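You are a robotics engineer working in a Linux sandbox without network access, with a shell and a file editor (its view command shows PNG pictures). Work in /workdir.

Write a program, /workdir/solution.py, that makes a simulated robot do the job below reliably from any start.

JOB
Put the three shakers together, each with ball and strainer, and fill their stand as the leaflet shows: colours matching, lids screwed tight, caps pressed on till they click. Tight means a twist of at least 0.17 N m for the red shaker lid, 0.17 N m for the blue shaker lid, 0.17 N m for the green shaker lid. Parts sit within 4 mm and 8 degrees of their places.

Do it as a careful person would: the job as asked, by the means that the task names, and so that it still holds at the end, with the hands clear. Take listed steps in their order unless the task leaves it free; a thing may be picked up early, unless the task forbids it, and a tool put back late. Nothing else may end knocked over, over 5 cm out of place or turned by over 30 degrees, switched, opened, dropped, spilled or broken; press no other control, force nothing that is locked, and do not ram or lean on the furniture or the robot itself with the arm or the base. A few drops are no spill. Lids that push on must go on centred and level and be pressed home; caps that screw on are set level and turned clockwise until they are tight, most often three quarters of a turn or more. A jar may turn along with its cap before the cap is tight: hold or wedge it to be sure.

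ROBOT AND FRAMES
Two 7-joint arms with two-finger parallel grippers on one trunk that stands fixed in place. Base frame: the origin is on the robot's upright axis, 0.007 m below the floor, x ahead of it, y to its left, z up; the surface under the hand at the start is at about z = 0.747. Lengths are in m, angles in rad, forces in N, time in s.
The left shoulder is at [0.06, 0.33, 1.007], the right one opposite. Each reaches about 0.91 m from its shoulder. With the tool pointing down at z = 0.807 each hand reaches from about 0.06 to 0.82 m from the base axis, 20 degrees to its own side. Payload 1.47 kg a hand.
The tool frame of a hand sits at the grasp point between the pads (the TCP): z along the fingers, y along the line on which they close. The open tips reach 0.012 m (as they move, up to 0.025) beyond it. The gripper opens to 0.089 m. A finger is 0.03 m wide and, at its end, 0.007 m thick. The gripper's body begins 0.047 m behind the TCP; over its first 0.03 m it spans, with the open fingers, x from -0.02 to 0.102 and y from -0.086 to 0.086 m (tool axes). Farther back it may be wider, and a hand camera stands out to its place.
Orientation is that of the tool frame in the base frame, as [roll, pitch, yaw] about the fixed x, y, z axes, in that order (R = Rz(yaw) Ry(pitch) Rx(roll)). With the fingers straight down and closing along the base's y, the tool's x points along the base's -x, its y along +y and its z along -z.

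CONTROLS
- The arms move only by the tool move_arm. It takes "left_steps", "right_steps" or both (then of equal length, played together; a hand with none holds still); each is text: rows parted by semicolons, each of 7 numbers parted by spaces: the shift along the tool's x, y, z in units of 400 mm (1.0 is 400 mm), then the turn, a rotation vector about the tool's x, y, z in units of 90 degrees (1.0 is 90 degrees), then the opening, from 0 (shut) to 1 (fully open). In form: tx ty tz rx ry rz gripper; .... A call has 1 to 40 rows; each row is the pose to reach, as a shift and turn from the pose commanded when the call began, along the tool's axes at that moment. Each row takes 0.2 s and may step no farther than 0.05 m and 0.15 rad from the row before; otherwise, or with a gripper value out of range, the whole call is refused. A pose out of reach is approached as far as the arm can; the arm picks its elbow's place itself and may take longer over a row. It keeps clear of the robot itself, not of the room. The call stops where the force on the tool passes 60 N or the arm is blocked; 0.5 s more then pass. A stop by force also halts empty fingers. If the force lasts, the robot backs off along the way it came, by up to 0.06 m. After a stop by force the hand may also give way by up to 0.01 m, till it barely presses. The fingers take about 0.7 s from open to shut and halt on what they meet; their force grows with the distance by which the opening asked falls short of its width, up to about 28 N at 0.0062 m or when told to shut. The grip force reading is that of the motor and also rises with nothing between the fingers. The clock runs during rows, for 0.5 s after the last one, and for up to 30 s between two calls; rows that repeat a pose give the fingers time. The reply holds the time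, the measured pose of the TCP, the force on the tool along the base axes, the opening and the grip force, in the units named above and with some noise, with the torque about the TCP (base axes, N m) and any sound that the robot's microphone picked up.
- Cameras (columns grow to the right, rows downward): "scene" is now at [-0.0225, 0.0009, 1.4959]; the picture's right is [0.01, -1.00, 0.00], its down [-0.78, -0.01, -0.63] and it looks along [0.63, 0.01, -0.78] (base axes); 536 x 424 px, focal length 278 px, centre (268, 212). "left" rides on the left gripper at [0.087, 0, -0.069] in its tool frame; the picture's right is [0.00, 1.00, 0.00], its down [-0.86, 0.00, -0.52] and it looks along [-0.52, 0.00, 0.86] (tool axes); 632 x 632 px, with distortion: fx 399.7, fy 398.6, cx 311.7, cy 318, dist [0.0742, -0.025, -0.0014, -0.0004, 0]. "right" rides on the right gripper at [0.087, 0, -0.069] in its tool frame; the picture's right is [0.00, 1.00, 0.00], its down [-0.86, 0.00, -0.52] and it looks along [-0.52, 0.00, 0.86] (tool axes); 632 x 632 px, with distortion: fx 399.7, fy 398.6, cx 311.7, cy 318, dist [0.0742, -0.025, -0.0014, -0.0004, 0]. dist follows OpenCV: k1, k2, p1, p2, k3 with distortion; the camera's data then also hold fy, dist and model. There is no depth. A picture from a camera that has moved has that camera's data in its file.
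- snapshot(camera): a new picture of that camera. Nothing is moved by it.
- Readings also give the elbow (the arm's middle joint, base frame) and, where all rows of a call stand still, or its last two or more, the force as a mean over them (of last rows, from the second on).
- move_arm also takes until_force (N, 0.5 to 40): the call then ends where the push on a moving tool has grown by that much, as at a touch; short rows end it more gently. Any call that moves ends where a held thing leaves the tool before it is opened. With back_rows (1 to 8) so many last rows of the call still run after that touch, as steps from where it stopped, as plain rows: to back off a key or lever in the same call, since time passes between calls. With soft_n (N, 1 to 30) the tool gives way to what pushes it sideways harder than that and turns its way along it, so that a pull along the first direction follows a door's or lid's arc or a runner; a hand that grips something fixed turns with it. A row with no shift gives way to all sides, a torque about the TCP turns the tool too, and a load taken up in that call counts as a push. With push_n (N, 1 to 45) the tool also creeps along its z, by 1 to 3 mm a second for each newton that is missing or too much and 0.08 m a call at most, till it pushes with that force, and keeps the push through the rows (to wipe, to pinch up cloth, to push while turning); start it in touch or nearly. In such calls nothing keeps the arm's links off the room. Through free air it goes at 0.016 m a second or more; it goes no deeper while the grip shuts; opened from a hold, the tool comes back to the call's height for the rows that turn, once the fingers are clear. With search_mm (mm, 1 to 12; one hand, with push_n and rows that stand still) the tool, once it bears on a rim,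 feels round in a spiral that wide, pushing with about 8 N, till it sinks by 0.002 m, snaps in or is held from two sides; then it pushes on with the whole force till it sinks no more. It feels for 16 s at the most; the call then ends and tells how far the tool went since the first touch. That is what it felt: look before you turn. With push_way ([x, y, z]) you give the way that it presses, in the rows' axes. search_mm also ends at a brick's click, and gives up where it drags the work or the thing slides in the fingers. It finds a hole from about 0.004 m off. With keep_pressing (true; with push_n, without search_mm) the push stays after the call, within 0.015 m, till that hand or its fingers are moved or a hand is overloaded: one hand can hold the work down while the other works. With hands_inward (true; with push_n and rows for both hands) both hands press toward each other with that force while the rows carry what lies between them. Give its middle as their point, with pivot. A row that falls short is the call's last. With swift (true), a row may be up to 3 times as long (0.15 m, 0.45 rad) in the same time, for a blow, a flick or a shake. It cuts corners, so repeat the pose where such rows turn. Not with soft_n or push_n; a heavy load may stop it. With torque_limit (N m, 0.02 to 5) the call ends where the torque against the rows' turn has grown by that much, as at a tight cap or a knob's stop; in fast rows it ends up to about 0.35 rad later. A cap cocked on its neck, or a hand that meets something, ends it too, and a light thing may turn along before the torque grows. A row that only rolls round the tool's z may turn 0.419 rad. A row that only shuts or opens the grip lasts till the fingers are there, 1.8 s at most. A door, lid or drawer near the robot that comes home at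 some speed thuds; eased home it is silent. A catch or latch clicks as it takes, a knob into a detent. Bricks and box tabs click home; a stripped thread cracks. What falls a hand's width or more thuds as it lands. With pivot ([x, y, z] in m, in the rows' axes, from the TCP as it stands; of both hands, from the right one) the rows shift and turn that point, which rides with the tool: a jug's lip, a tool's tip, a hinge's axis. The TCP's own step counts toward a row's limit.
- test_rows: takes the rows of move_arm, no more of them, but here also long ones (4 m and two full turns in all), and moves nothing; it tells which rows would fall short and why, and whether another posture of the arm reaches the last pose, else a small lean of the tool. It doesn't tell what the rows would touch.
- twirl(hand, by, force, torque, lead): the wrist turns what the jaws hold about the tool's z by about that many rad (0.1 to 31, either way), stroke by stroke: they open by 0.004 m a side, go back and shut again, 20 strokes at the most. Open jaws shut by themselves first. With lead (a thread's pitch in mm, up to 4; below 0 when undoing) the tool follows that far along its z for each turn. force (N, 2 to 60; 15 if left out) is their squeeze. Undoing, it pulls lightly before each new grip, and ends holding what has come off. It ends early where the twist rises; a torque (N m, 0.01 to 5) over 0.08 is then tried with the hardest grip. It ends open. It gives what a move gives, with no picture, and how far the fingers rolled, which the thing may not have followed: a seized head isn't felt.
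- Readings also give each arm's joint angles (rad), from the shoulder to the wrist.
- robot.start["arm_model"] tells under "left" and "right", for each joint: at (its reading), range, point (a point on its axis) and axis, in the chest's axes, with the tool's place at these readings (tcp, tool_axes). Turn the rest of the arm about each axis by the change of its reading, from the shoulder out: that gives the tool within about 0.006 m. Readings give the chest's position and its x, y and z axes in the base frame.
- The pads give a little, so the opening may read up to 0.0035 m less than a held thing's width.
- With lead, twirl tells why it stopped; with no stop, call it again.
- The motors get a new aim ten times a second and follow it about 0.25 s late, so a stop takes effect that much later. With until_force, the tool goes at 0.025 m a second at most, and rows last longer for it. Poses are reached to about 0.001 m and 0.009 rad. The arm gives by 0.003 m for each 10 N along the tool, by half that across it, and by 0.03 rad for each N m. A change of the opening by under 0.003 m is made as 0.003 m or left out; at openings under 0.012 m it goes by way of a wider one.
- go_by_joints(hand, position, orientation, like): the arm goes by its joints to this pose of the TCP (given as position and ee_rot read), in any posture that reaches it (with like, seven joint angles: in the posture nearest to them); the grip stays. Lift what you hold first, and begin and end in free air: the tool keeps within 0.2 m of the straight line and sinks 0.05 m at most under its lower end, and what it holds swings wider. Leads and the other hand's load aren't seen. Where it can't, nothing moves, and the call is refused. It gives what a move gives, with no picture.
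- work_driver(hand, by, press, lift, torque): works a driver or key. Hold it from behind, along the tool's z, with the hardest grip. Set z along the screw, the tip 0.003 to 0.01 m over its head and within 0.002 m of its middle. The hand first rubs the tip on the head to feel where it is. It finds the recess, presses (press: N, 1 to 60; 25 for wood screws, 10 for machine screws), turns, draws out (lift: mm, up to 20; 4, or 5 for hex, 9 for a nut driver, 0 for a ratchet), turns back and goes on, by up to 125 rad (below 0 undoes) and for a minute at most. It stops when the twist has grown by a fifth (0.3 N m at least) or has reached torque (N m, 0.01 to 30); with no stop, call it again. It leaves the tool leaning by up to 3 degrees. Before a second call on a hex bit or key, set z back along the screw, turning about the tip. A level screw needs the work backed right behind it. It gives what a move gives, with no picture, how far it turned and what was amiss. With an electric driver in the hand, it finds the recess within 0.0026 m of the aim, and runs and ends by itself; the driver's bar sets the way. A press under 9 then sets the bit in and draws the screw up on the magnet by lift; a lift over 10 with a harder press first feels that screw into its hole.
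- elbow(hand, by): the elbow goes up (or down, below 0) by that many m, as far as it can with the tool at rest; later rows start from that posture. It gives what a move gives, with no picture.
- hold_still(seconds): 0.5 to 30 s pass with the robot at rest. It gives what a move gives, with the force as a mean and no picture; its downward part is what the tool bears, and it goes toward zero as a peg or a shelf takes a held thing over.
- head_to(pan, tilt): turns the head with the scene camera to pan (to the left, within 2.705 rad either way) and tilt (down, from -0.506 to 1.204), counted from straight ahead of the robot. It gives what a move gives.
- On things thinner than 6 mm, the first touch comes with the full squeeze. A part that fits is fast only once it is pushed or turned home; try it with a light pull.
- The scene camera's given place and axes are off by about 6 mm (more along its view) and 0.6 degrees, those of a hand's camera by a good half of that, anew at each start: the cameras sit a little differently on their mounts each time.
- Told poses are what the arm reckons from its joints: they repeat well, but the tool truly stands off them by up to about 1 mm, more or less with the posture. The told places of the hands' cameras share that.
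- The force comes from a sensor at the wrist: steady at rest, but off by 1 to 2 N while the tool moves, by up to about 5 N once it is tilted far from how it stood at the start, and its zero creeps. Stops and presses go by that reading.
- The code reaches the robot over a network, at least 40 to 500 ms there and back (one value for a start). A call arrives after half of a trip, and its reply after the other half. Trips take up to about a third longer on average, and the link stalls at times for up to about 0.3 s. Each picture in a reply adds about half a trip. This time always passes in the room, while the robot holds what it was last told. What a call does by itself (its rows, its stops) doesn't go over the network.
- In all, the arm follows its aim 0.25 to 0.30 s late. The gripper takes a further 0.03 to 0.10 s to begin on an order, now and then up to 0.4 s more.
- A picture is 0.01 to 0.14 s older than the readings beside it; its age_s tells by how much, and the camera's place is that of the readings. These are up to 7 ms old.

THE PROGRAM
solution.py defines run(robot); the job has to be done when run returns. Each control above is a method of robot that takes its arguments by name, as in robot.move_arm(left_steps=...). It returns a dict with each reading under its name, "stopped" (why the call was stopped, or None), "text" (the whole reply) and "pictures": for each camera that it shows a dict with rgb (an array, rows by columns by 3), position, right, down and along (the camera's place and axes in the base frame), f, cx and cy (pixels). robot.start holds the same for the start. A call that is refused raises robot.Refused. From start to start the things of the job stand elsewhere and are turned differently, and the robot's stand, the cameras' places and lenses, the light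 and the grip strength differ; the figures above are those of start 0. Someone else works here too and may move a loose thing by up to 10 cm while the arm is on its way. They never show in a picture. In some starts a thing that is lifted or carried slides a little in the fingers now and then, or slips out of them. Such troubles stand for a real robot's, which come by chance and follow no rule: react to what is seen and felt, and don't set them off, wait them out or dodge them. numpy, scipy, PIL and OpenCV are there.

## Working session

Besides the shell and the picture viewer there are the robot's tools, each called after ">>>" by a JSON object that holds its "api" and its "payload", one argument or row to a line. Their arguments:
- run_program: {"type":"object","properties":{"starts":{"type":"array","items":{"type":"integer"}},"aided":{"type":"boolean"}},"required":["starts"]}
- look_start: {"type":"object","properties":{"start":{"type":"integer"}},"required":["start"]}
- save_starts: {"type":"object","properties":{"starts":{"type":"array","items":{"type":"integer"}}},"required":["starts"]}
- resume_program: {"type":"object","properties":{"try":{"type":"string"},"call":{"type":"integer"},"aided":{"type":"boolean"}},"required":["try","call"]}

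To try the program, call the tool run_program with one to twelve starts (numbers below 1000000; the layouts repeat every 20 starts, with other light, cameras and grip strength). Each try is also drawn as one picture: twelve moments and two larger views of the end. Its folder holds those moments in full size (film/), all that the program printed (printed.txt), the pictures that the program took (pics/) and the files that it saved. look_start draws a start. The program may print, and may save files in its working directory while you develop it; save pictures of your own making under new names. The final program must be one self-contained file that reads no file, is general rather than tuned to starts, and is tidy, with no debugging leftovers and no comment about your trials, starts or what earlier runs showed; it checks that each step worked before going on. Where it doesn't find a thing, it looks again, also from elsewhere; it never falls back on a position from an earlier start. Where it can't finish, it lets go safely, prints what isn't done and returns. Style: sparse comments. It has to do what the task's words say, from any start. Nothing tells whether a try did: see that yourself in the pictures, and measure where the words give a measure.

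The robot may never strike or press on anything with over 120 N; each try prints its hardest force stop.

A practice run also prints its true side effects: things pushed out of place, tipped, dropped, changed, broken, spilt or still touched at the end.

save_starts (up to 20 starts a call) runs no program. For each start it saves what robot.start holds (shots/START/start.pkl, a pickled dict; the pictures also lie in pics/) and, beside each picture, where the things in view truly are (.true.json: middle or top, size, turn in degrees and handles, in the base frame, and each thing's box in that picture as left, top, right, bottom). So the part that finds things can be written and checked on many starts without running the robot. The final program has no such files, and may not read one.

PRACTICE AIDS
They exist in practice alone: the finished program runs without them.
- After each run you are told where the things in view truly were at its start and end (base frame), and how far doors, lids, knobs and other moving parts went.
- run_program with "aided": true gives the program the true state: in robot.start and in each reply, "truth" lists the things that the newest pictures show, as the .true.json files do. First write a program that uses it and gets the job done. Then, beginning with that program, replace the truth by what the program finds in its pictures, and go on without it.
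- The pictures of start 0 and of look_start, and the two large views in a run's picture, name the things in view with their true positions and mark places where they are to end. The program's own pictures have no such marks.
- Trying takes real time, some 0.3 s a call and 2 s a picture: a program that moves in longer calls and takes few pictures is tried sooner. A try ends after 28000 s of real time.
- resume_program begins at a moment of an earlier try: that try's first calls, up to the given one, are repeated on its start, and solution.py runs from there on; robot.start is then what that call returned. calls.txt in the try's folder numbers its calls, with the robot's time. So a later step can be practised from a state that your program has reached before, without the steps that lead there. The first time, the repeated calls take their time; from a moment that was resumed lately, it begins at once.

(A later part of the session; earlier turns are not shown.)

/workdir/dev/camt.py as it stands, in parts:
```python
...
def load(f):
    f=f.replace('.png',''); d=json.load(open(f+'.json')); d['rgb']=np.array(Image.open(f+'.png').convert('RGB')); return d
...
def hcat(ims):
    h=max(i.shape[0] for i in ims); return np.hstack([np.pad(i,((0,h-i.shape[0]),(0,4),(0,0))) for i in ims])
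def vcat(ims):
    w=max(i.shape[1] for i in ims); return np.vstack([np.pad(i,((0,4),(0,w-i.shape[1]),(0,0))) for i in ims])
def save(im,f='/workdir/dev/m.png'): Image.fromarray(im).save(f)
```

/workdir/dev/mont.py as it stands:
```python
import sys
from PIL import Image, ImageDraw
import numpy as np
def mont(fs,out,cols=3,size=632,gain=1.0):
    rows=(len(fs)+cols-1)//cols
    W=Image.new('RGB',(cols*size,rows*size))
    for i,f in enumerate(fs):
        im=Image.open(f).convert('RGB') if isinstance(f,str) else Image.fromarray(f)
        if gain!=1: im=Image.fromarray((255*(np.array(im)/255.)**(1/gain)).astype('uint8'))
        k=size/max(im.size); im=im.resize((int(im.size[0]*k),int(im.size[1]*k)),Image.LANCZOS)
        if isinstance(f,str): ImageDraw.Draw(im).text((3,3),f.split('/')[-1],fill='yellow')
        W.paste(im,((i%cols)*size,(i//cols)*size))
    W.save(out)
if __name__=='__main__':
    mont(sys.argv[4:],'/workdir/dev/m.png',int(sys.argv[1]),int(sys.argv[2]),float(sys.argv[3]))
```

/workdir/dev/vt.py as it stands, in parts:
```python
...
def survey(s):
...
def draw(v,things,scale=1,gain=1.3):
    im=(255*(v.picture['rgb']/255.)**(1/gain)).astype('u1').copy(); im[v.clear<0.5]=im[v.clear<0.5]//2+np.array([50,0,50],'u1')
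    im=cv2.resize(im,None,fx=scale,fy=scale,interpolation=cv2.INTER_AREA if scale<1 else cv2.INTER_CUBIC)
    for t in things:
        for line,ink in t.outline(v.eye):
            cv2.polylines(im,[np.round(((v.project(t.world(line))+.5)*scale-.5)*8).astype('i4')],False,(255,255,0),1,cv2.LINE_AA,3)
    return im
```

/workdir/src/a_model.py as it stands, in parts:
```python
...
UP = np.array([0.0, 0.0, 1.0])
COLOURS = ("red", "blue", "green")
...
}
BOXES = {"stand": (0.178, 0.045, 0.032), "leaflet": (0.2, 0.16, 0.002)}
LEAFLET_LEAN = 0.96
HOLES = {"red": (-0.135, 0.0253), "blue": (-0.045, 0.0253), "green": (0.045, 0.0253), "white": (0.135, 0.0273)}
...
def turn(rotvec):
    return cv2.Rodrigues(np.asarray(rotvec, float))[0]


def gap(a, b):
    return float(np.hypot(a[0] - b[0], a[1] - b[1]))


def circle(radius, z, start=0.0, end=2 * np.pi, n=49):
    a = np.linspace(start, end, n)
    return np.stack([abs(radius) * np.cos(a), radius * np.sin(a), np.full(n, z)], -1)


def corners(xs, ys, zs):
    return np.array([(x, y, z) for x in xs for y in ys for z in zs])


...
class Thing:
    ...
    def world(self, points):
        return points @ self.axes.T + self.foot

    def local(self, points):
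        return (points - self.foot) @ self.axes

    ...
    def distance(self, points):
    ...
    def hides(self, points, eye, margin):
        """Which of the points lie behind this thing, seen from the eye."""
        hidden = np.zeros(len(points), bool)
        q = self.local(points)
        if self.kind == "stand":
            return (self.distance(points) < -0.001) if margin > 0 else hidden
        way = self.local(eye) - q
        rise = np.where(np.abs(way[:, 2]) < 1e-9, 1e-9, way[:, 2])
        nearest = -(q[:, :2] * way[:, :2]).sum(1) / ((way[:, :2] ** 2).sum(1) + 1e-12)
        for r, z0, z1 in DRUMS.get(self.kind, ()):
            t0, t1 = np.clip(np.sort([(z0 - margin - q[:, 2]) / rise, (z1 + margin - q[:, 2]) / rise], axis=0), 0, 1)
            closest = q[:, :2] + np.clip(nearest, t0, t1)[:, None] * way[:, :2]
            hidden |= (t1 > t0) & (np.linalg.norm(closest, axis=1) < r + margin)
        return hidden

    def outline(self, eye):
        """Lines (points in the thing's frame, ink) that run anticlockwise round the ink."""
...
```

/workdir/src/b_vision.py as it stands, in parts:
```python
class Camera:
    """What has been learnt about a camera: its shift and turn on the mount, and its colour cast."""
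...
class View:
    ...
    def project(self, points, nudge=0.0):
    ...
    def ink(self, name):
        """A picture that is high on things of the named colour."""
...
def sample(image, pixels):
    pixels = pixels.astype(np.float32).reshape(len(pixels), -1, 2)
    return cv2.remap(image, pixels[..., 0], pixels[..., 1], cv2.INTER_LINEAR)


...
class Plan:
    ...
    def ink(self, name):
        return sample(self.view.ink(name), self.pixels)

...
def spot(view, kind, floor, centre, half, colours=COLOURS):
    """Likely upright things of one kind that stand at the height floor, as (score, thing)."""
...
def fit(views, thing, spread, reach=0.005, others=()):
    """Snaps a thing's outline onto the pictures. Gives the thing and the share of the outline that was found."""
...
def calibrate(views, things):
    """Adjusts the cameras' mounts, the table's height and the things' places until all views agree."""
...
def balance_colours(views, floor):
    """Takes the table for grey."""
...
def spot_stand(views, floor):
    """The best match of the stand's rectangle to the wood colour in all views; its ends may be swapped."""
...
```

View /workdir/dev/layouts.png

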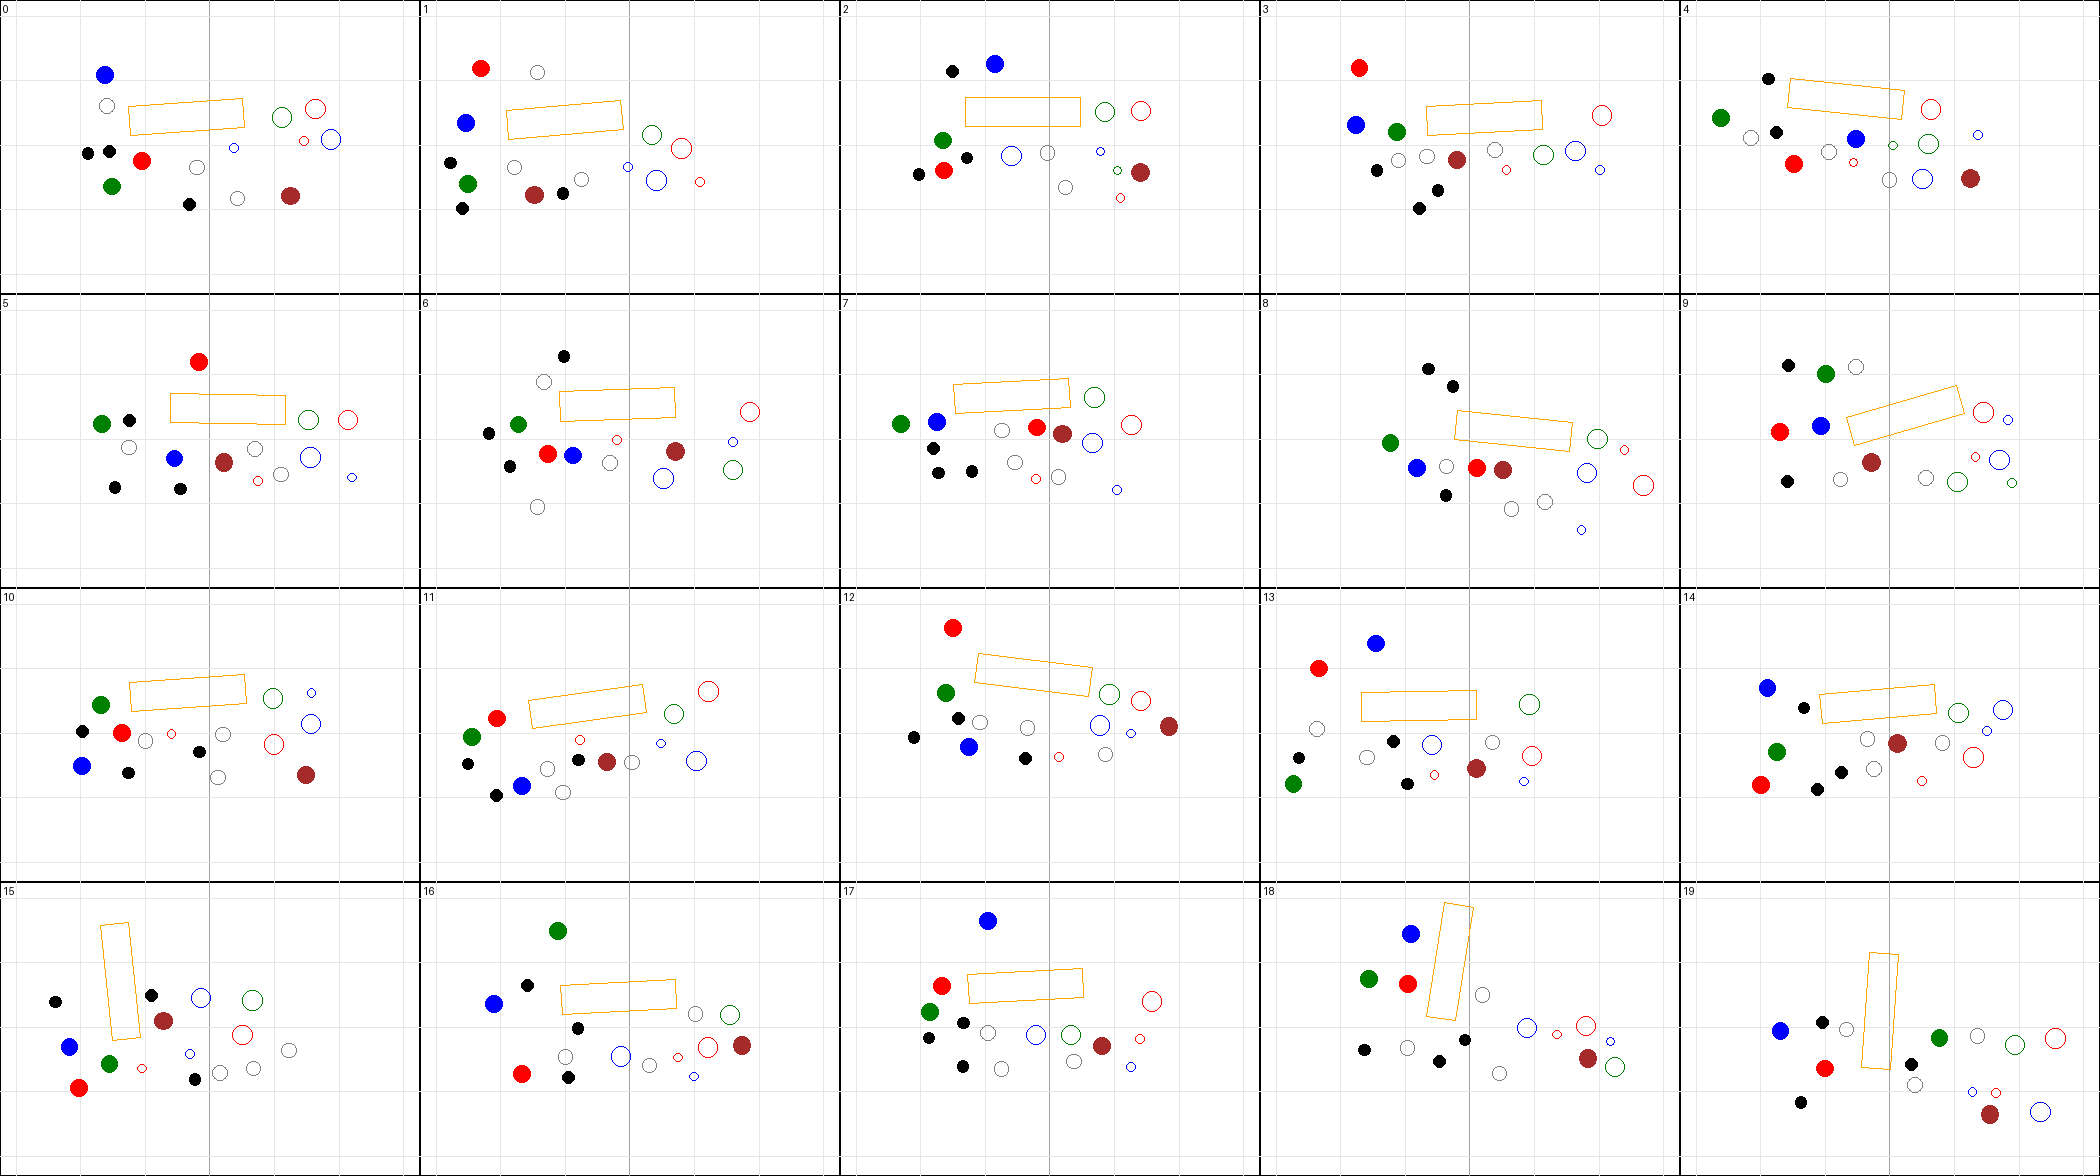

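```bash
cd /workdir && ls data/sv0 data/geo* && python3 dev/mont.py 4 450 1.2 data/sv0/*left.png data/sv0/*scene.png && cat shots/0/pics/000_scene.true.json | head -c 1500; ls shots/0/pics
```

```text
data/geo:
000_left.json
000_left.png
000_right.json
000_right.png
000_scene.json
000_scene.png
010_scene.json
010_scene.png
012_right.json
012_right.png
016_right.json
016_right.png
020_right.json
020_right.png
023_right.json
023_right.png
027_right.json
027_right.png
032_right.json
032_right.png
037_left.json
037_left.png
041_left.json
041_left.png
046_left.json
046_left.png
049_left.json
049_left.png
053_left.json
053_left.png
055_left.json
055_left.png
057_left.json
057_left.png
059_left.json
059_left.png
060_right.json
060_right.png

data/geo2:
000_left.json
000_left.png
000_right.json
000_right.png
000_scene.json
000_scene.png
012_left.json
012_left.png
015_left.json
015_left.png
019_left.json
019_left.png
024_left.json
024_left.png
028_left.json
028_left.png
030_left.json
030_left.png
035_left.json
035_left.png
039_left.json
039_left.png
043_left.json
043_left.png
045_left.json
045_left.png
050_left.json
050_left.png
052_left.json
052_left.png
056_left.json
056_left.png
061_right.json
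061_right.png
063_right.json
063_right.png
074_right.json
074_right.png
076_right.json
076_right.png
085_scene.json
085_scene.png
094_left.json
094_left.png

data/geo3:
207_left.json
207_left.png
212_left.json
212_left.png
215_left.json
215_left.png
217_left.json
217_left.png
221_left.json
221_left.png
224_left.json
224_left.png
226_left.json
226_left.png
228_left.json
228_left.png
230_left.json
230_left.png
232_left.json
232_left.png
234_left.json
234_left.png
236_left.json
236_left.png
238_left.json
238_left.png
243_left.json
243_left.png
248_right.json
248_right.png
250_right.json
250_right.png
252_right.json
252_right.png
255_right.json
255_right.png

data/geo4:
147_left.json
147_left.png
178_left.json
178_left.png
180_left.json
180_left.png
185_right.json
185_right.png
188_scene.json
188_scene.png
190_left.json
190_left.png
192_left.json
192_left.png
194_left.json
194_left.png
196_left.json
196_left.png
199_left.json
199_left.png
201_left.json
201_left.png
203_left.json
203_left.png
205_left.json
205_left.png

data/geo5:
090_left.json
090_left.png
093_left.json
093_left.png
095_left.json
095_left.png
097_left.json
097_left.png
106_left.json
106_left.png
108_left.json
108_left.png
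110_left.json
110_left.png
113_left.json
113_left.png
115_left.json
115_left.png
117_left.json
117_left.png
120_left.json
120_left.png
122_left.json
122_left.png
124_left.json
124_left.png

data/sv0:
000_left.json
000_left.png
000_right.json
000_right.png
000_scene.json
000_scene.png
012_scene.json
012_scene.png
014_left.json
014_left.png
016_left.json
016_left.png
019_left.json
019_left.png
021_left.json
021_left.png
024_left.json
024_left.png
026_left.json
026_left.png
029_left.json
029_left.png
032_right.json
032_right.png
035_right.json
035_right.png
037_right.json
037_right.png
040_right.json
040_right.png
042_right.json
042_right.png
045_right.json
045_right.png
047_right.json
047_right.png
log.json
{"time_s": 0.0, "things": [{"name": "shaker stand", "centre": [0.689, 0.073, 0.763], "size": [0.356, 0.09, 0.032], "yaw": -86.0, "tilt": 0, "foot_top_z": [0.747, 0.779], "box": [208, 175, 301, 203]}, {"name": "red shaker cup", "centre": [0.552, 0.211, 0.825], "size": [0.052, 0.052, 0.155], "yaw": -177.0, "tilt": 0, "foot_top_z": [0.747, 0.902], "box": [193, 188, 215, 227]}, {"name": "whisk ball", "centre": [0.418, 0.064, 0.764], "size": [0.036, 0.034, 0.034], "yaw": -177.0, "tilt": 0, "foot_top_z": [0.747, 0.781], "box": [242, 247, 254, 260]}, {"name": "strainer", "centre": [0.722, 0.318, 0.758], "size": [0.045, 0.045, 0.021], "yaw": -22.0, "tilt": 0, "foot_top_z": [0.747, 0.768]}, {"name": "blue shaker cup", "centre": [0.818, 0.325, 0.825], "size": [0.052, 0.052, 0.155], "yaw": -105.0, "tilt": 0, "foot_top_z": [0.747, 0.902]}, {"name": "whisk ball", "centre": [0.575, 0.378, 0.764], "size": [0.036, 0.034, 0.034], "yaw": -67.0, "tilt": 0, "foot_top_z": [0.747, 0.781]}, {"name": "strainer", "centre": [0.532, 0.041, 0.758], "size": [0.045, 0.045, 0.021], "yaw": 55.0, "tilt":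 0, "foot_top_z": [0.747, 0.768], "box": [251, 221, 264, 232]}, {"name": "green shaker cup", "centre": [0.473, 0.303, 0.825], "size": [0.052, 0.052, 0.155], "yaw": 118.0, "tilt": 0, "foot_top_z": [0.747, 0.902], "box": [151, 202, 183, 247]}, {"name": "whisk ball", "centre": [0.582, 0.312, 0.764], "size": [0.036, 0.034, 0.034], "yaw": -44.0, "tilt": 0, "foot_top_z": [0.747, 0.781], "box": [173, 205, 184, 216]}000_left.json
000_left.png
000_left.true.json
000_right.json
000_right.png
000_right.true.json
000_scene.json
000_scene.png
000_scene.true.json
```

View /workdir/dev/m.png

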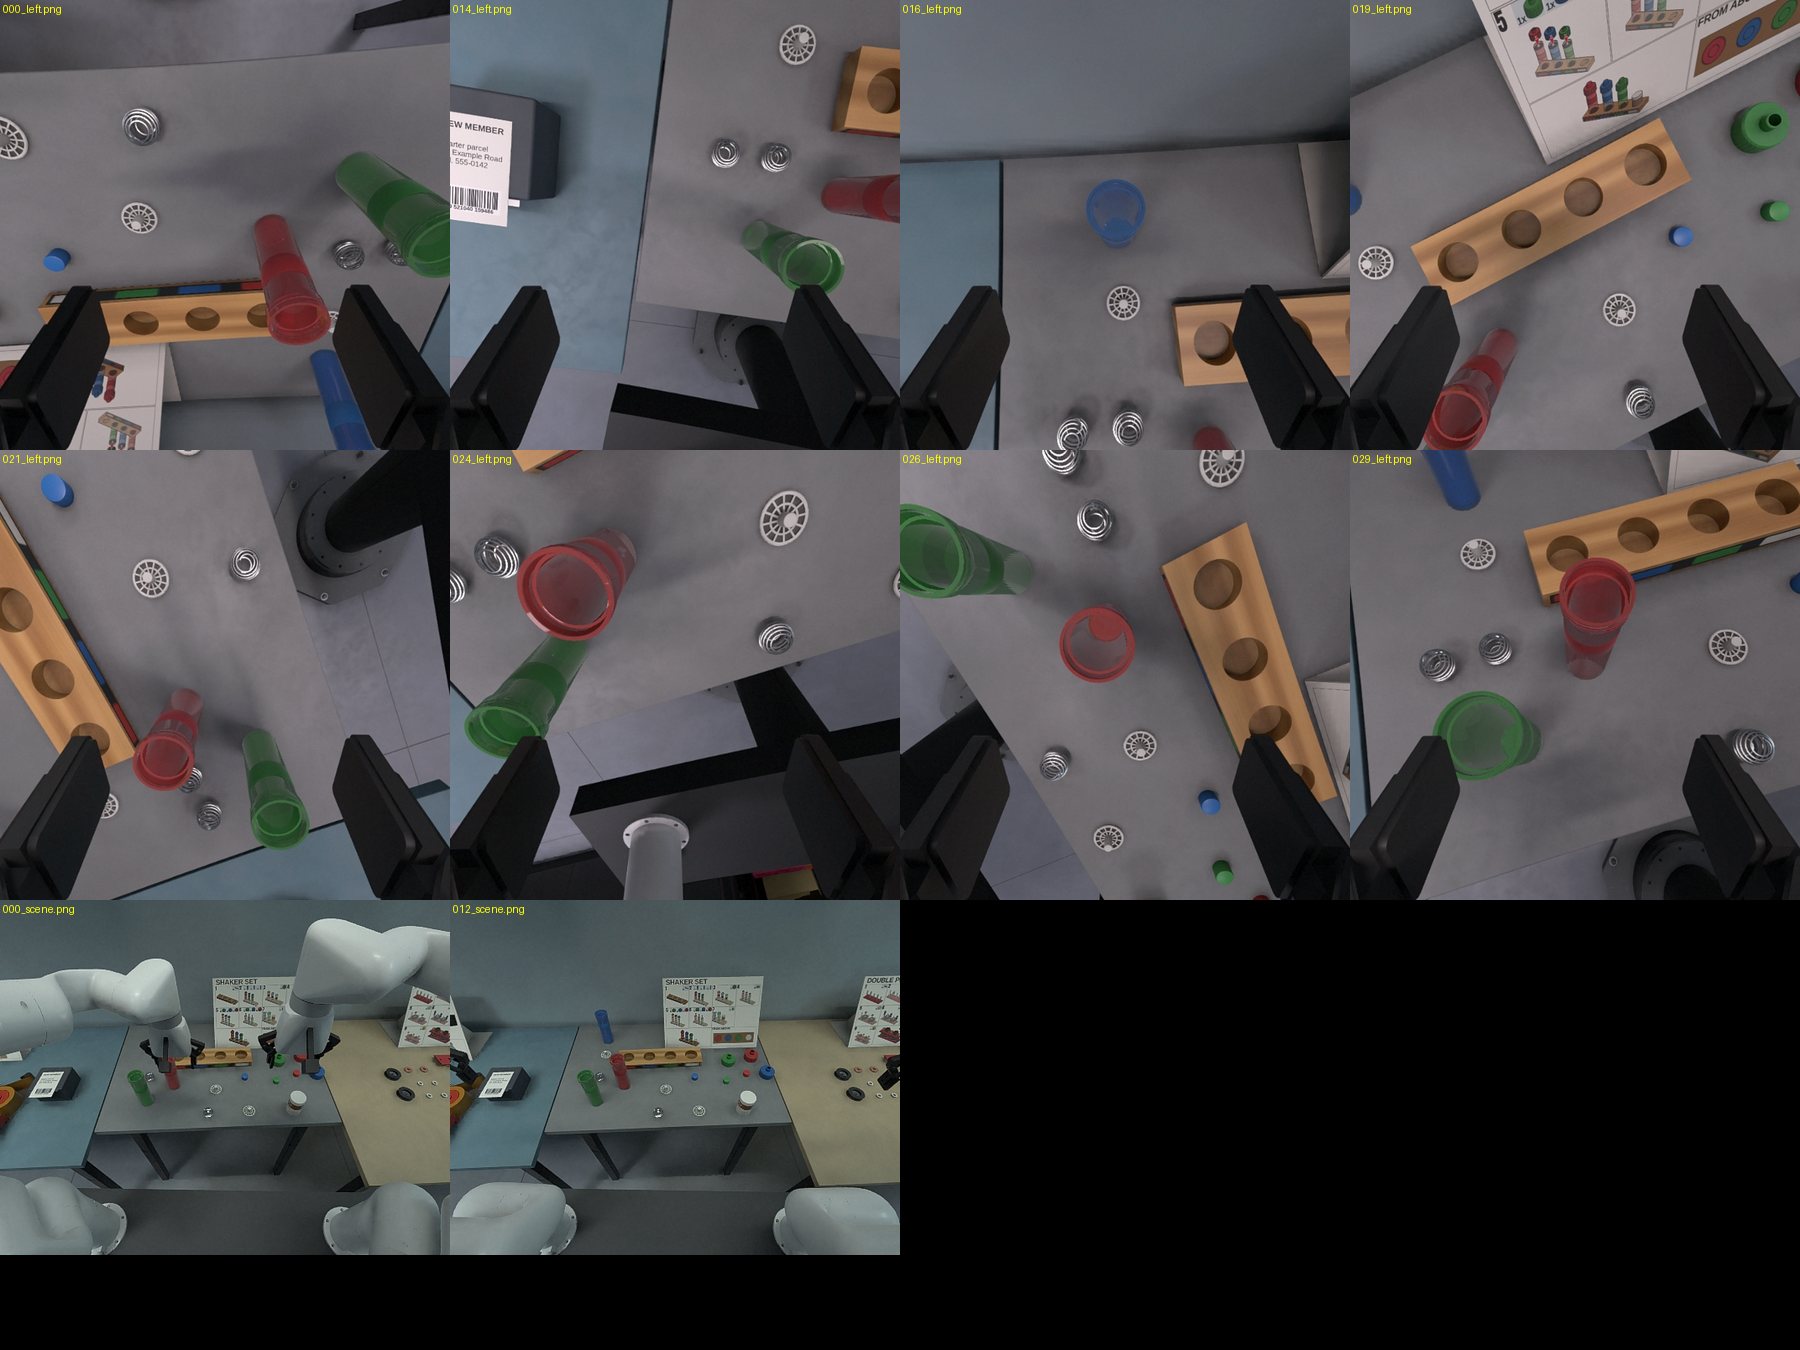

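```bash
cd /workdir/dev && cat > t2.py <<'EOF'
from vt import *
for s in map(int,sys.argv[1:]):
    t0=time.time(); views,truth,cams=survey(s); fl=0.74
    balance_colours(views,fl)
    rng=np.random.default_rng(s)
    th=[replace(t,foot=np.array([*(t.foot[:2]+rng.normal(0,.002,2)),fl])) for t in truth]
    e=calibrate(views,th)
    print(s,'med',round(e,2),'dz',round((th[0].foot[2]-truth[0].foot[2])*1000,1),'%.0fs'%(time.time()-t0),[(c.mount*1000).round(1).tolist() for c in cams.values()])
    print('   ',' '.join('%s%s'%(t.kind[:3],((t.foot-u.foot)[:2]*1000).round(1).tolist()) for t,u in zip(th,truth) if t.kind not in('cup','ball')))
    if s==0: save(vcat([hcat([draw(v,th) for v in views[i:i+3]]) for i in (1,8)]))
EOF
python3 t2.py 0 21 22
```

```text
0 med 0.41 dz 0.3 3s [[0.8, -0.4, 4.8, 5.7, 4.7, 3.2], [-1.3, -0.2, 2.0, 0.4, 3.4, 0.1]]
    sta[0.4, -0.8] str[0.8, -0.7] str[0.5, -0.2] str[-0.1, -0.4] tub[0.4, -0.5] lid[0.8, -1.1] cap[0.8, -0.7] lid[0.5, -0.7] cap[0.4, -0.2] lid[0.1, -0.3] cap[0.6, -1.2]
21 med 0.4 dz 0.6 2s [[0.6, -0.1, -4.3, 4.7, 3.0, -4.6], [-0.9, 2.0, 1.0, 2.0, 4.3, -2.8]]
    sta[0.6, 0.9] str[0.5, 1.0] str[-0.1, 0.6] str[1.0, 0.8] tub[0.4, -0.2] lid[0.3, 0.5] cap[0.5, 0.7] lid[0.4, 0.7] cap[-0.1, 0.7] lid[0.5, 0.3] cap[0.3, 0.3]
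22 med 0.43 dz 0.1 2s [[-1.6, 0.2, -4.4, -1.0, -3.0, -1.5], [1.3, 1.8, 4.0, -5.8, -3.1, -3.2]]
    sta[-0.2, 0.3] str[0.0, -0.3] str[-0.2, 0.0] tub[-0.5, -0.9] lid[0.2, -0.4] cap[-0.3, -0.4] lid[0.1, 0.6] cap[0.5, -0.0] lid[0.2, -0.9] cap[-0.3, 0.0] str[0.3, 0.8]
```

View /workdir/dev/m.png

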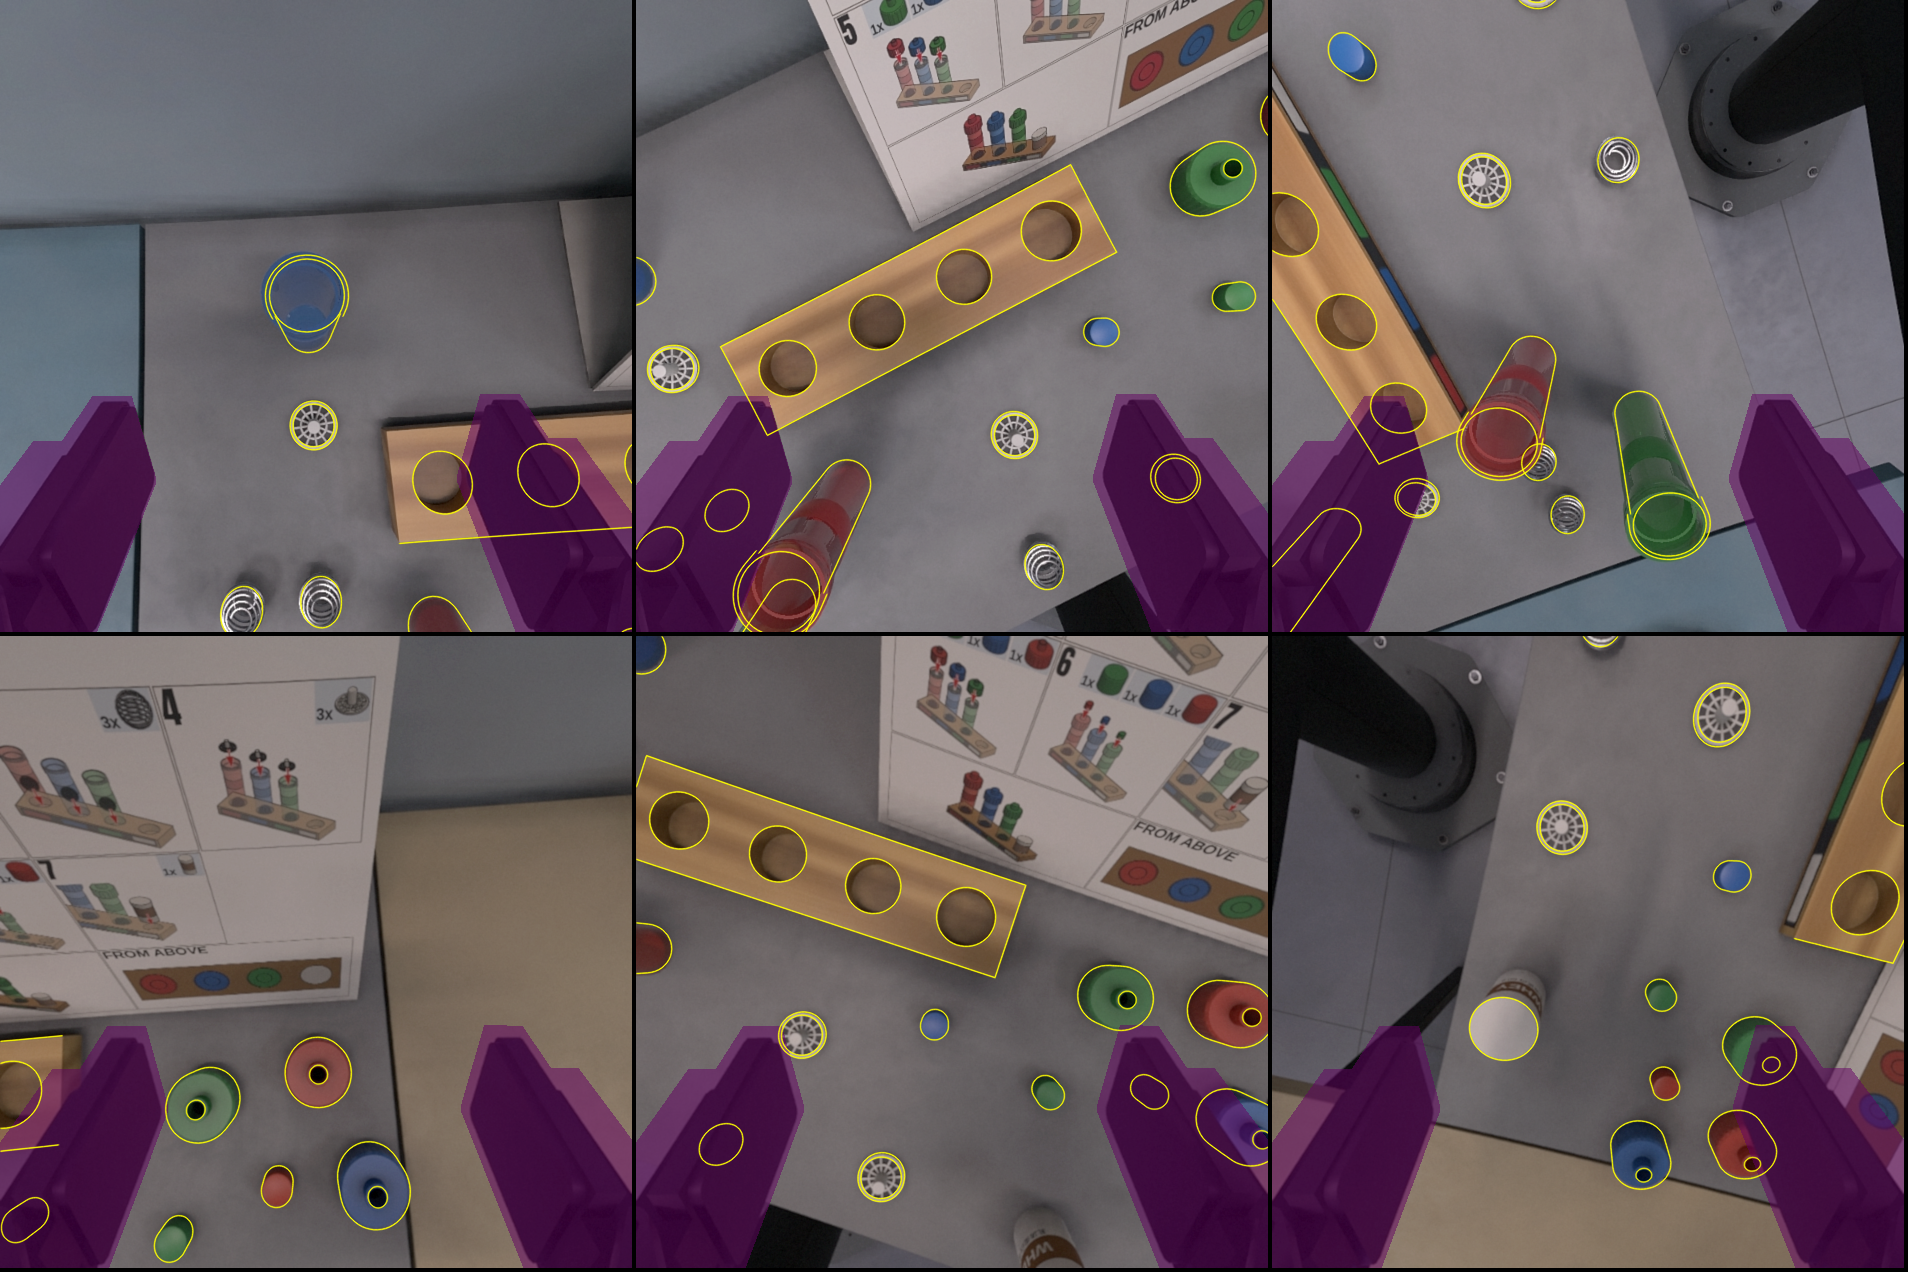

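```bash
cd /workdir/dev && grep -l leaflet ../shots/*/pics/*.true.json ../data/sv*/log.json | head; cat > t3.py <<'EOF'
from vt import *
from camt import rect
views,truth,cams=survey(0); balance_colours(views,.74); calibrate(views,truth)
fl=truth[0].foot[2]
sc=View(load('/workdir/data/sv0/012_scene.png'),Camera())
ims=[]
for lean in (0.96,):
    A=turn(UP*np.radians(-87))@turn([lean,0,0])
    for v in [views[2],views[8],views[9],sc]:
        g=np.mgrid[-260:260,-220:220].T[::-1]/1000
        P=np.dstack([g,0*g[...,0]])@A.T+(0.864,-0.15,0.88)
        im=sample(v.picture['rgb'],v.project(P))
        for k in range(10,520,50): im[::4,k]=(255,255,0)
        for k in range(20,440,50): im[k,::4]=(255,255,0)
        ims.append(im)
save(vcat([hcat(ims[:2]),hcat(ims[2:])]))
EOF
python3 t3.py; python3 - <<'EOF'
import sys; sys.path.insert(0,'/workdir/dev')
from camt import *
import glob
ims=[cv2.resize(load(f'/workdir/shots/{s}/pics/000_scene.png')['rgb'][50:290,90:470],None,fx=1.05,fy=1.05) for s in range(20)]
save(vcat([hcat(ims[i:i+5]) for i in range(0,20,5)]),'/workdir/dev/a.png')
EOF
```

```text
(no output)
```

View /workdir/dev/m.png

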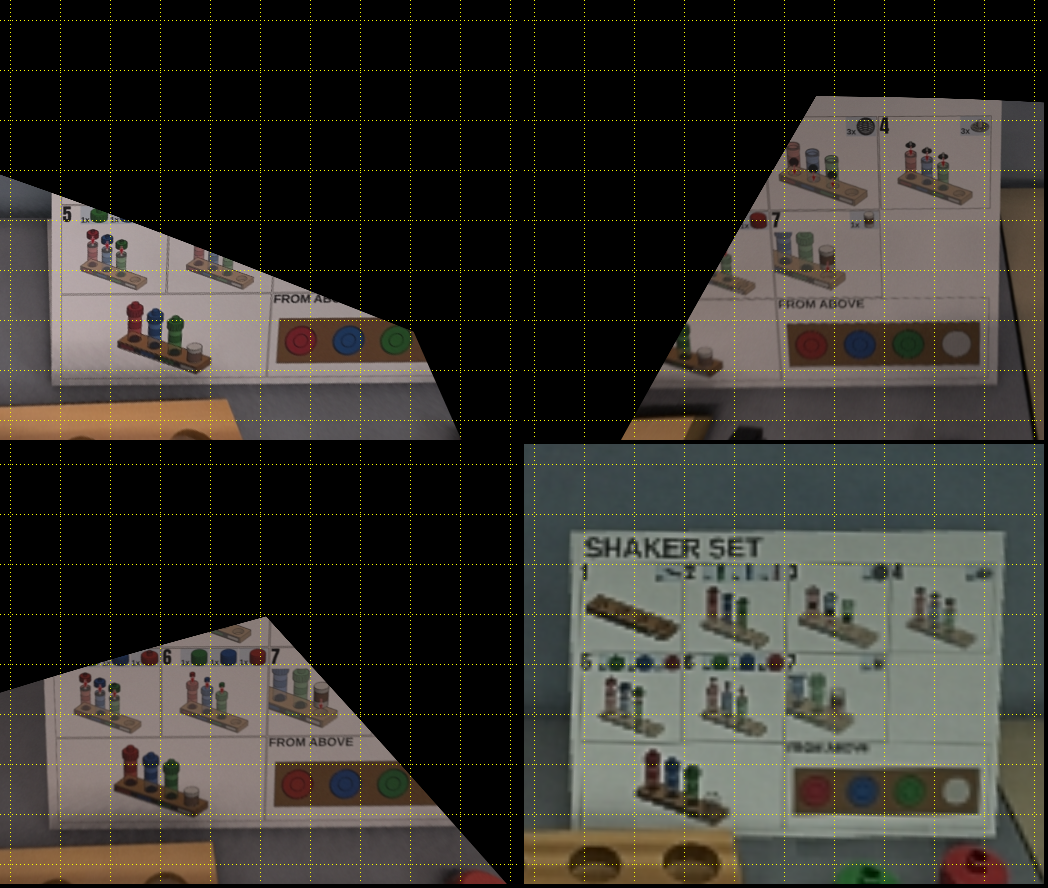

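View /workdir/dev/a.png

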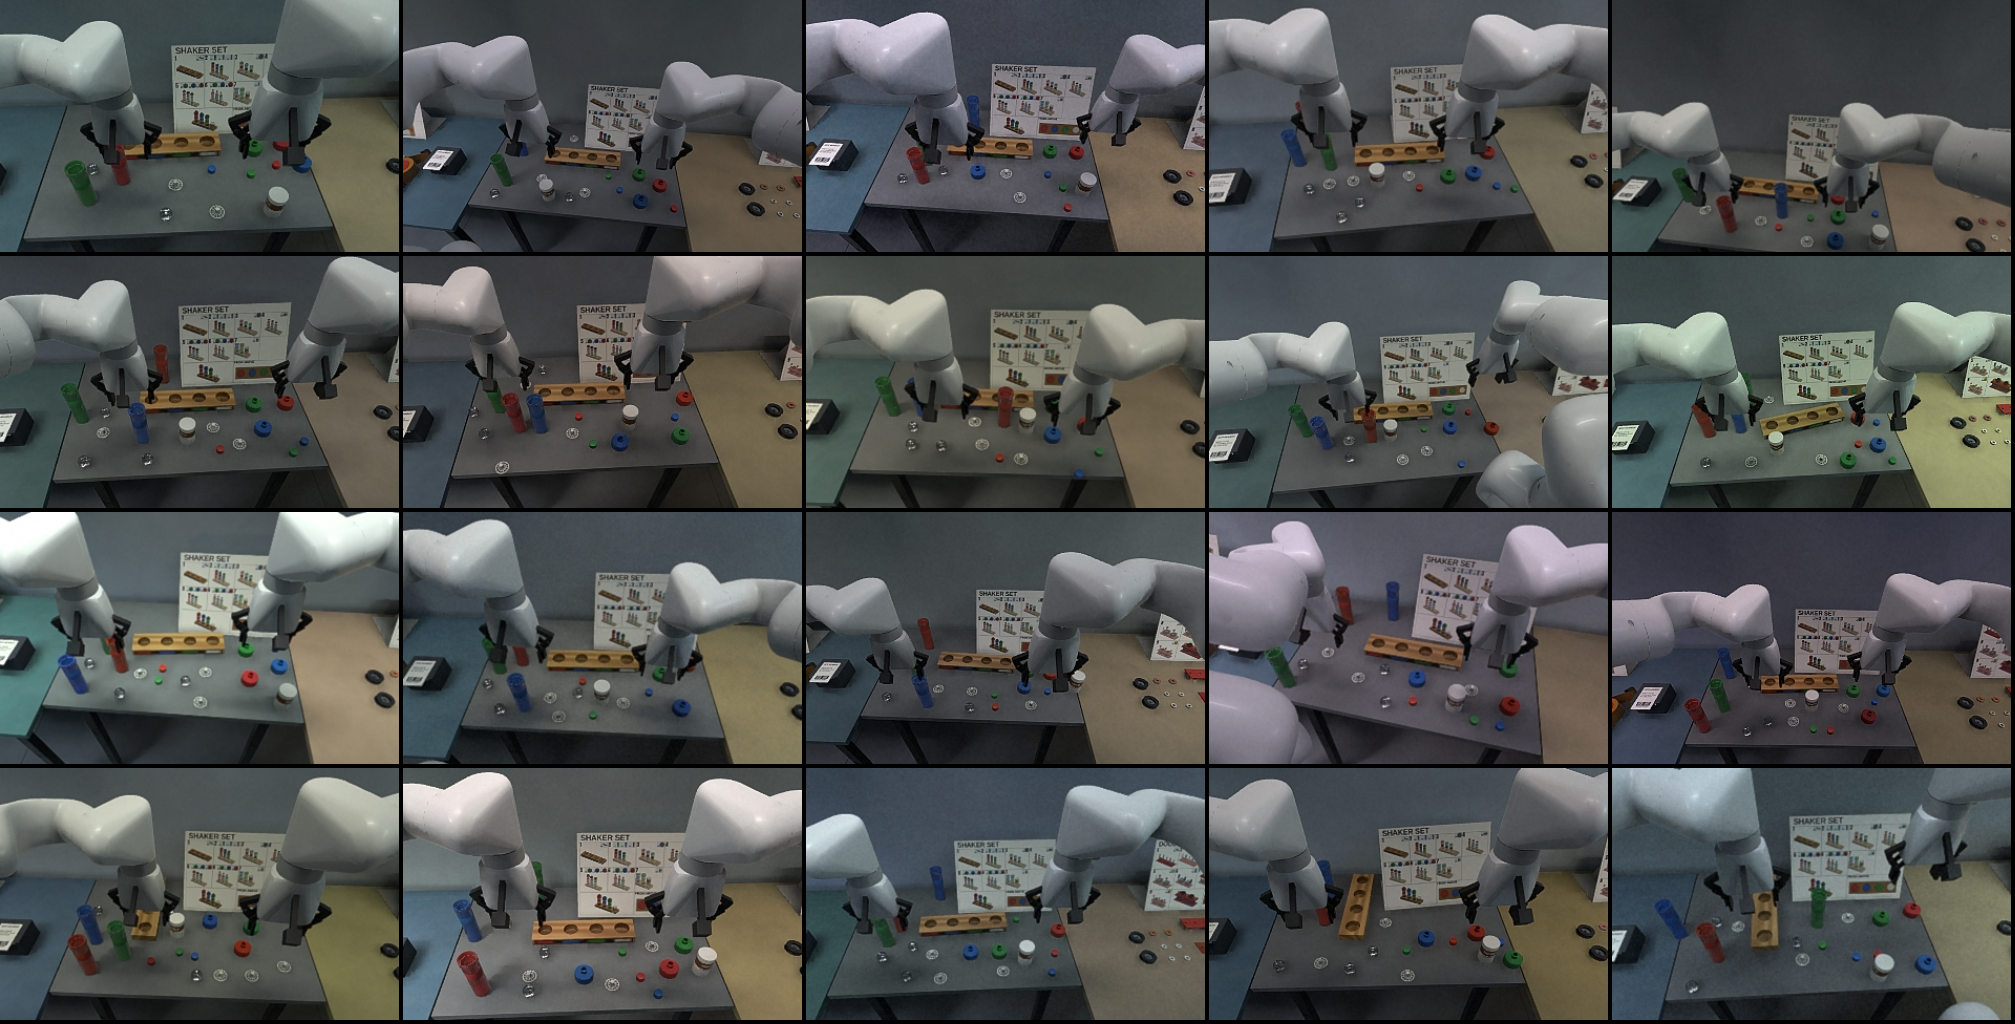

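```bash
cd /workdir && python3 - <<'EOF'
import re
a=open('src/a_model.py').read()
a=a.replace('"leaflet": (0.2, 0.16, 0.002)}','"leaflet": (0.212, 0.15, 0.26), "hand": (0.085, 0.075, 0.3)}').replace('LEAFLET_LEAN = 0.96','LEAFLET_LEAN = 1.047')
a=a.replace('''        if self.kind == "stand":
            return (self.distance(points) < -0.001) if margin > 0 else hidden
        way = self.local(eye) - q
''','''        way = self.local(eye) - q
        if self.kind in BOXES:
            a, b, h = BOXES[self.kind]
            walls = np.array([(-a, -b, 0), (a, b, h)]) + [[-margin], [margin]]
            t0, t1 = np.sort((walls[:, None] - q) / (way + 1e-12), axis=0)
            return np.maximum(t0.max(1), 0) < np.minimum(t1.min(1), 1)
''')
open('src/a_model.py','w').write(a)
b=open('src/b_vision.py').read()
b+='''
def spot_leaflet(view, floor):
    """The best match of the leaflet's outline to a bright sheet in the picture."""
    a, b, h = BOXES["leaflet"]
    edge = np.vstack([line[2::5] for line, _ in Thing("leaflet", "white", np.zeros(3)).outline(UP)]) - UP * h
    inward = -0.007 * np.sign(edge) * (np.abs(edge) > (a - 1e-6, b - 1e-6, 1))
    middles = corners(np.arange(0.6, 1.15, 0.007), np.arange(-0.6, 0.6, 0.007), [floor + b * np.sin(LEAFLET_LEAN)])
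    log, best = np.log(view.ink("white") + 8), (0, None)
    for yaw in np.radians(np.arange(-120, -59, 3)):
        axes = turn(UP * yaw) @ turn((LEAFLET_LEAN, 0, 0))
        inner, outer = (sample(log, view.project(middles[:, None] + (edge + s * inward) @ axes.T)) for s in (1, -1))
        score = (np.clip((inner - outer) / 0.25, -1, 1) * (outer > 0)).mean(1)
        if score.max() > best[0]:
            best = score.max(), Thing("leaflet", "white", middles[score.argmax()] - h * axes[:, 2], axes)
    return best[1] if best[0] > 0.45 else None


def shows(view, thing, others):
    points = thing.world(circle(thing.radius, thing.height / 2, n=9))
    hidden = sum(other.hides(points, view.eye, 0.0) for other in others)
    return gap(view.eye, thing.foot) < 0.36 and np.all(sample(view.clear, view.project(points)) > 0.99) and not np.any(hidden)


def agree(views, hits, others):
    """Merges the hits of several views and rates each place by the views that should show it, best first."""
    hits = [(score, thing) for score, thing in hits if all(other.distance(thing.middle) > thing.radius * 0.7 for other in others)]
    rated = []
    while hits:
        groups = [[hit for hit in hits if gap(hit[1].foot, thing.foot) < 0.012] for _, thing in hits]
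        group = max(groups, key=lambda g: sum(score for score, _ in g))
        hits = [hit for hit in hits if hit not in group]
        thing = replace(group[0][1], foot=np.median([t.foot for _, t in group], axis=0))
        chances = max(len(group), sum(shows(view, thing, others) for view in views))
        rated.append((sum(score for score, _ in group) / (chances + 1), thing))
    return sorted(rated, key=lambda hit: -hit[0])

'''
open('src/b_vision.py','w').write(b)
EOF
cd dev && cat > t4.py <<'EOF'
from vt import *
ims=[]
for s in map(int,sys.argv[1:]):
    t0=time.time(); views,truth,cams=survey(s); fl=0.74
    balance_colours(views,fl)
    sc=View(load(sorted(glob.glob(f'/workdir/data/sv{s}/*scene.png'))[-1]),Camera())
    lf=spot_leaflet(sc,fl); st=spot_stand(views,fl); th=[lf,st]; txt=''
    lf2,q=fit(views+[sc],lf,(.02,.02,0,0,0,.1),0.015,[st]); txt+='leaf%s %.2f '%(((lf2.foot-lf.foot)*1000).round()[:2],q); th[0]=lf2
    H={k:[h for v in views for h in spot(v,k,fl,v.eye,0.36)] for k in('cup','tub','strainer','ball')}
    for k,c,n in [(k,c,1) for k in('cup','lid','cap') for c in COLOURS]+[('tub','white',1),('strainer','white',3),('ball','wire',3)]:
        r=agree(views,[h for h in H.get(k,H['cup']) if (h[1].kind,h[1].colour)==(k,c)],th)
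        th+=[t for _,t in r[:n]]
        tt=[x for x in truth if (x.kind,x.colour)==(k,c)]
        bad=len(r)<n or any(min(gap(x.foot,t.foot) for x in tt)>0.008 for _,t in r[:n])
        txt+='%s%s %.2f/%.2f '%('!!!' if bad else '',k[:3],r[n-1][0] if len(r)>=n else 0,r[n][0] if len(r)>n else 0)
    print(s,'%.0fs'%(time.time()-t0),txt.replace('0.','.').replace('/.00',''))
    ims.append(draw(sc,th)[50:300,90:470])
save(vcat([hcat(ims[i:i+5]) for i in range(0,len(ims),5)]),'/workdir/dev/m%s.png'%sys.argv[1])
EOF
(OMP_NUM_THREADS=1 python3 t4.py 0 21 22 23 24 & OMP_NUM_THREADS=1 python3 t4.py 25 26 27 28 29; wait)
```

```text
0 8s leaf[-.  3.] .48 cup .77 cup .58 cup .30/.19 lid .79 lid .77 lid .84 cap .82 cap .86 cap .85 tub .65 str .45/.11 bal .34/.32 
21 6s leaf[-11.   2.] .48 cup .48 cup .48 cup .47 lid .85 lid .84 lid .85 cap .82 cap .87 cap .83 tub .66 str .44 !!!bal .26/.24 
22 6s leaf[-4.  7.] .23 cup .79 cup .63 cup .53 lid .80 lid .85 lid .80 cap .76 cap .84 cap .80 tub .64 str .48 bal .28/.26 Traceback (most recent call last):
  File "/workdir/dev/t4.py", line 14, in <module>
    bad=len(r)<n or any(min(gap(x.foot,t.foot) for x in tt)>0.008 for _,t in r[:n])
                    ~~~^^^^^^^^^^^^^^^^^^^^^^^^^^^^^^^^^^^^^^^^^^^^^^^^^^^^^^^^^^^^
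  File "/workdir/dev/t4.py", line 14, in <genexpr>
    bad=len(r)<n or any(min(gap(x.foot,t.foot) for x in tt)>0.008 for _,t in r[:n])
                        ~~~^^^^^^^^^^^^^^^^^^^^^^^^^^^^^^^^
ValueError: min() iterable argument is empty
Traceback (most recent call last):
  File "/workdir/dev/t4.py", line 14, in <module>
    bad=len(r)<n or any(min(gap(x.foot,t.foot) for x in tt)>0.008 for _,t in r[:n])
                    ~~~^^^^^^^^^^^^^^^^^^^^^^^^^^^^^^^^^^^^^^^^^^^^^^^^^^^^^^^^^^^^
  File "/workdir/dev/t4.py", line 14, in <genexpr>
    bad=len(r)<n or any(min(gap(x.foot,t.foot) for x in tt)>0.008 for _,t in r[:n])
                        ~~~^^^^^^^^^^^^^^^^^^^^^^^^^^^^^^^^
ValueError: min() iterable argument is empty
```

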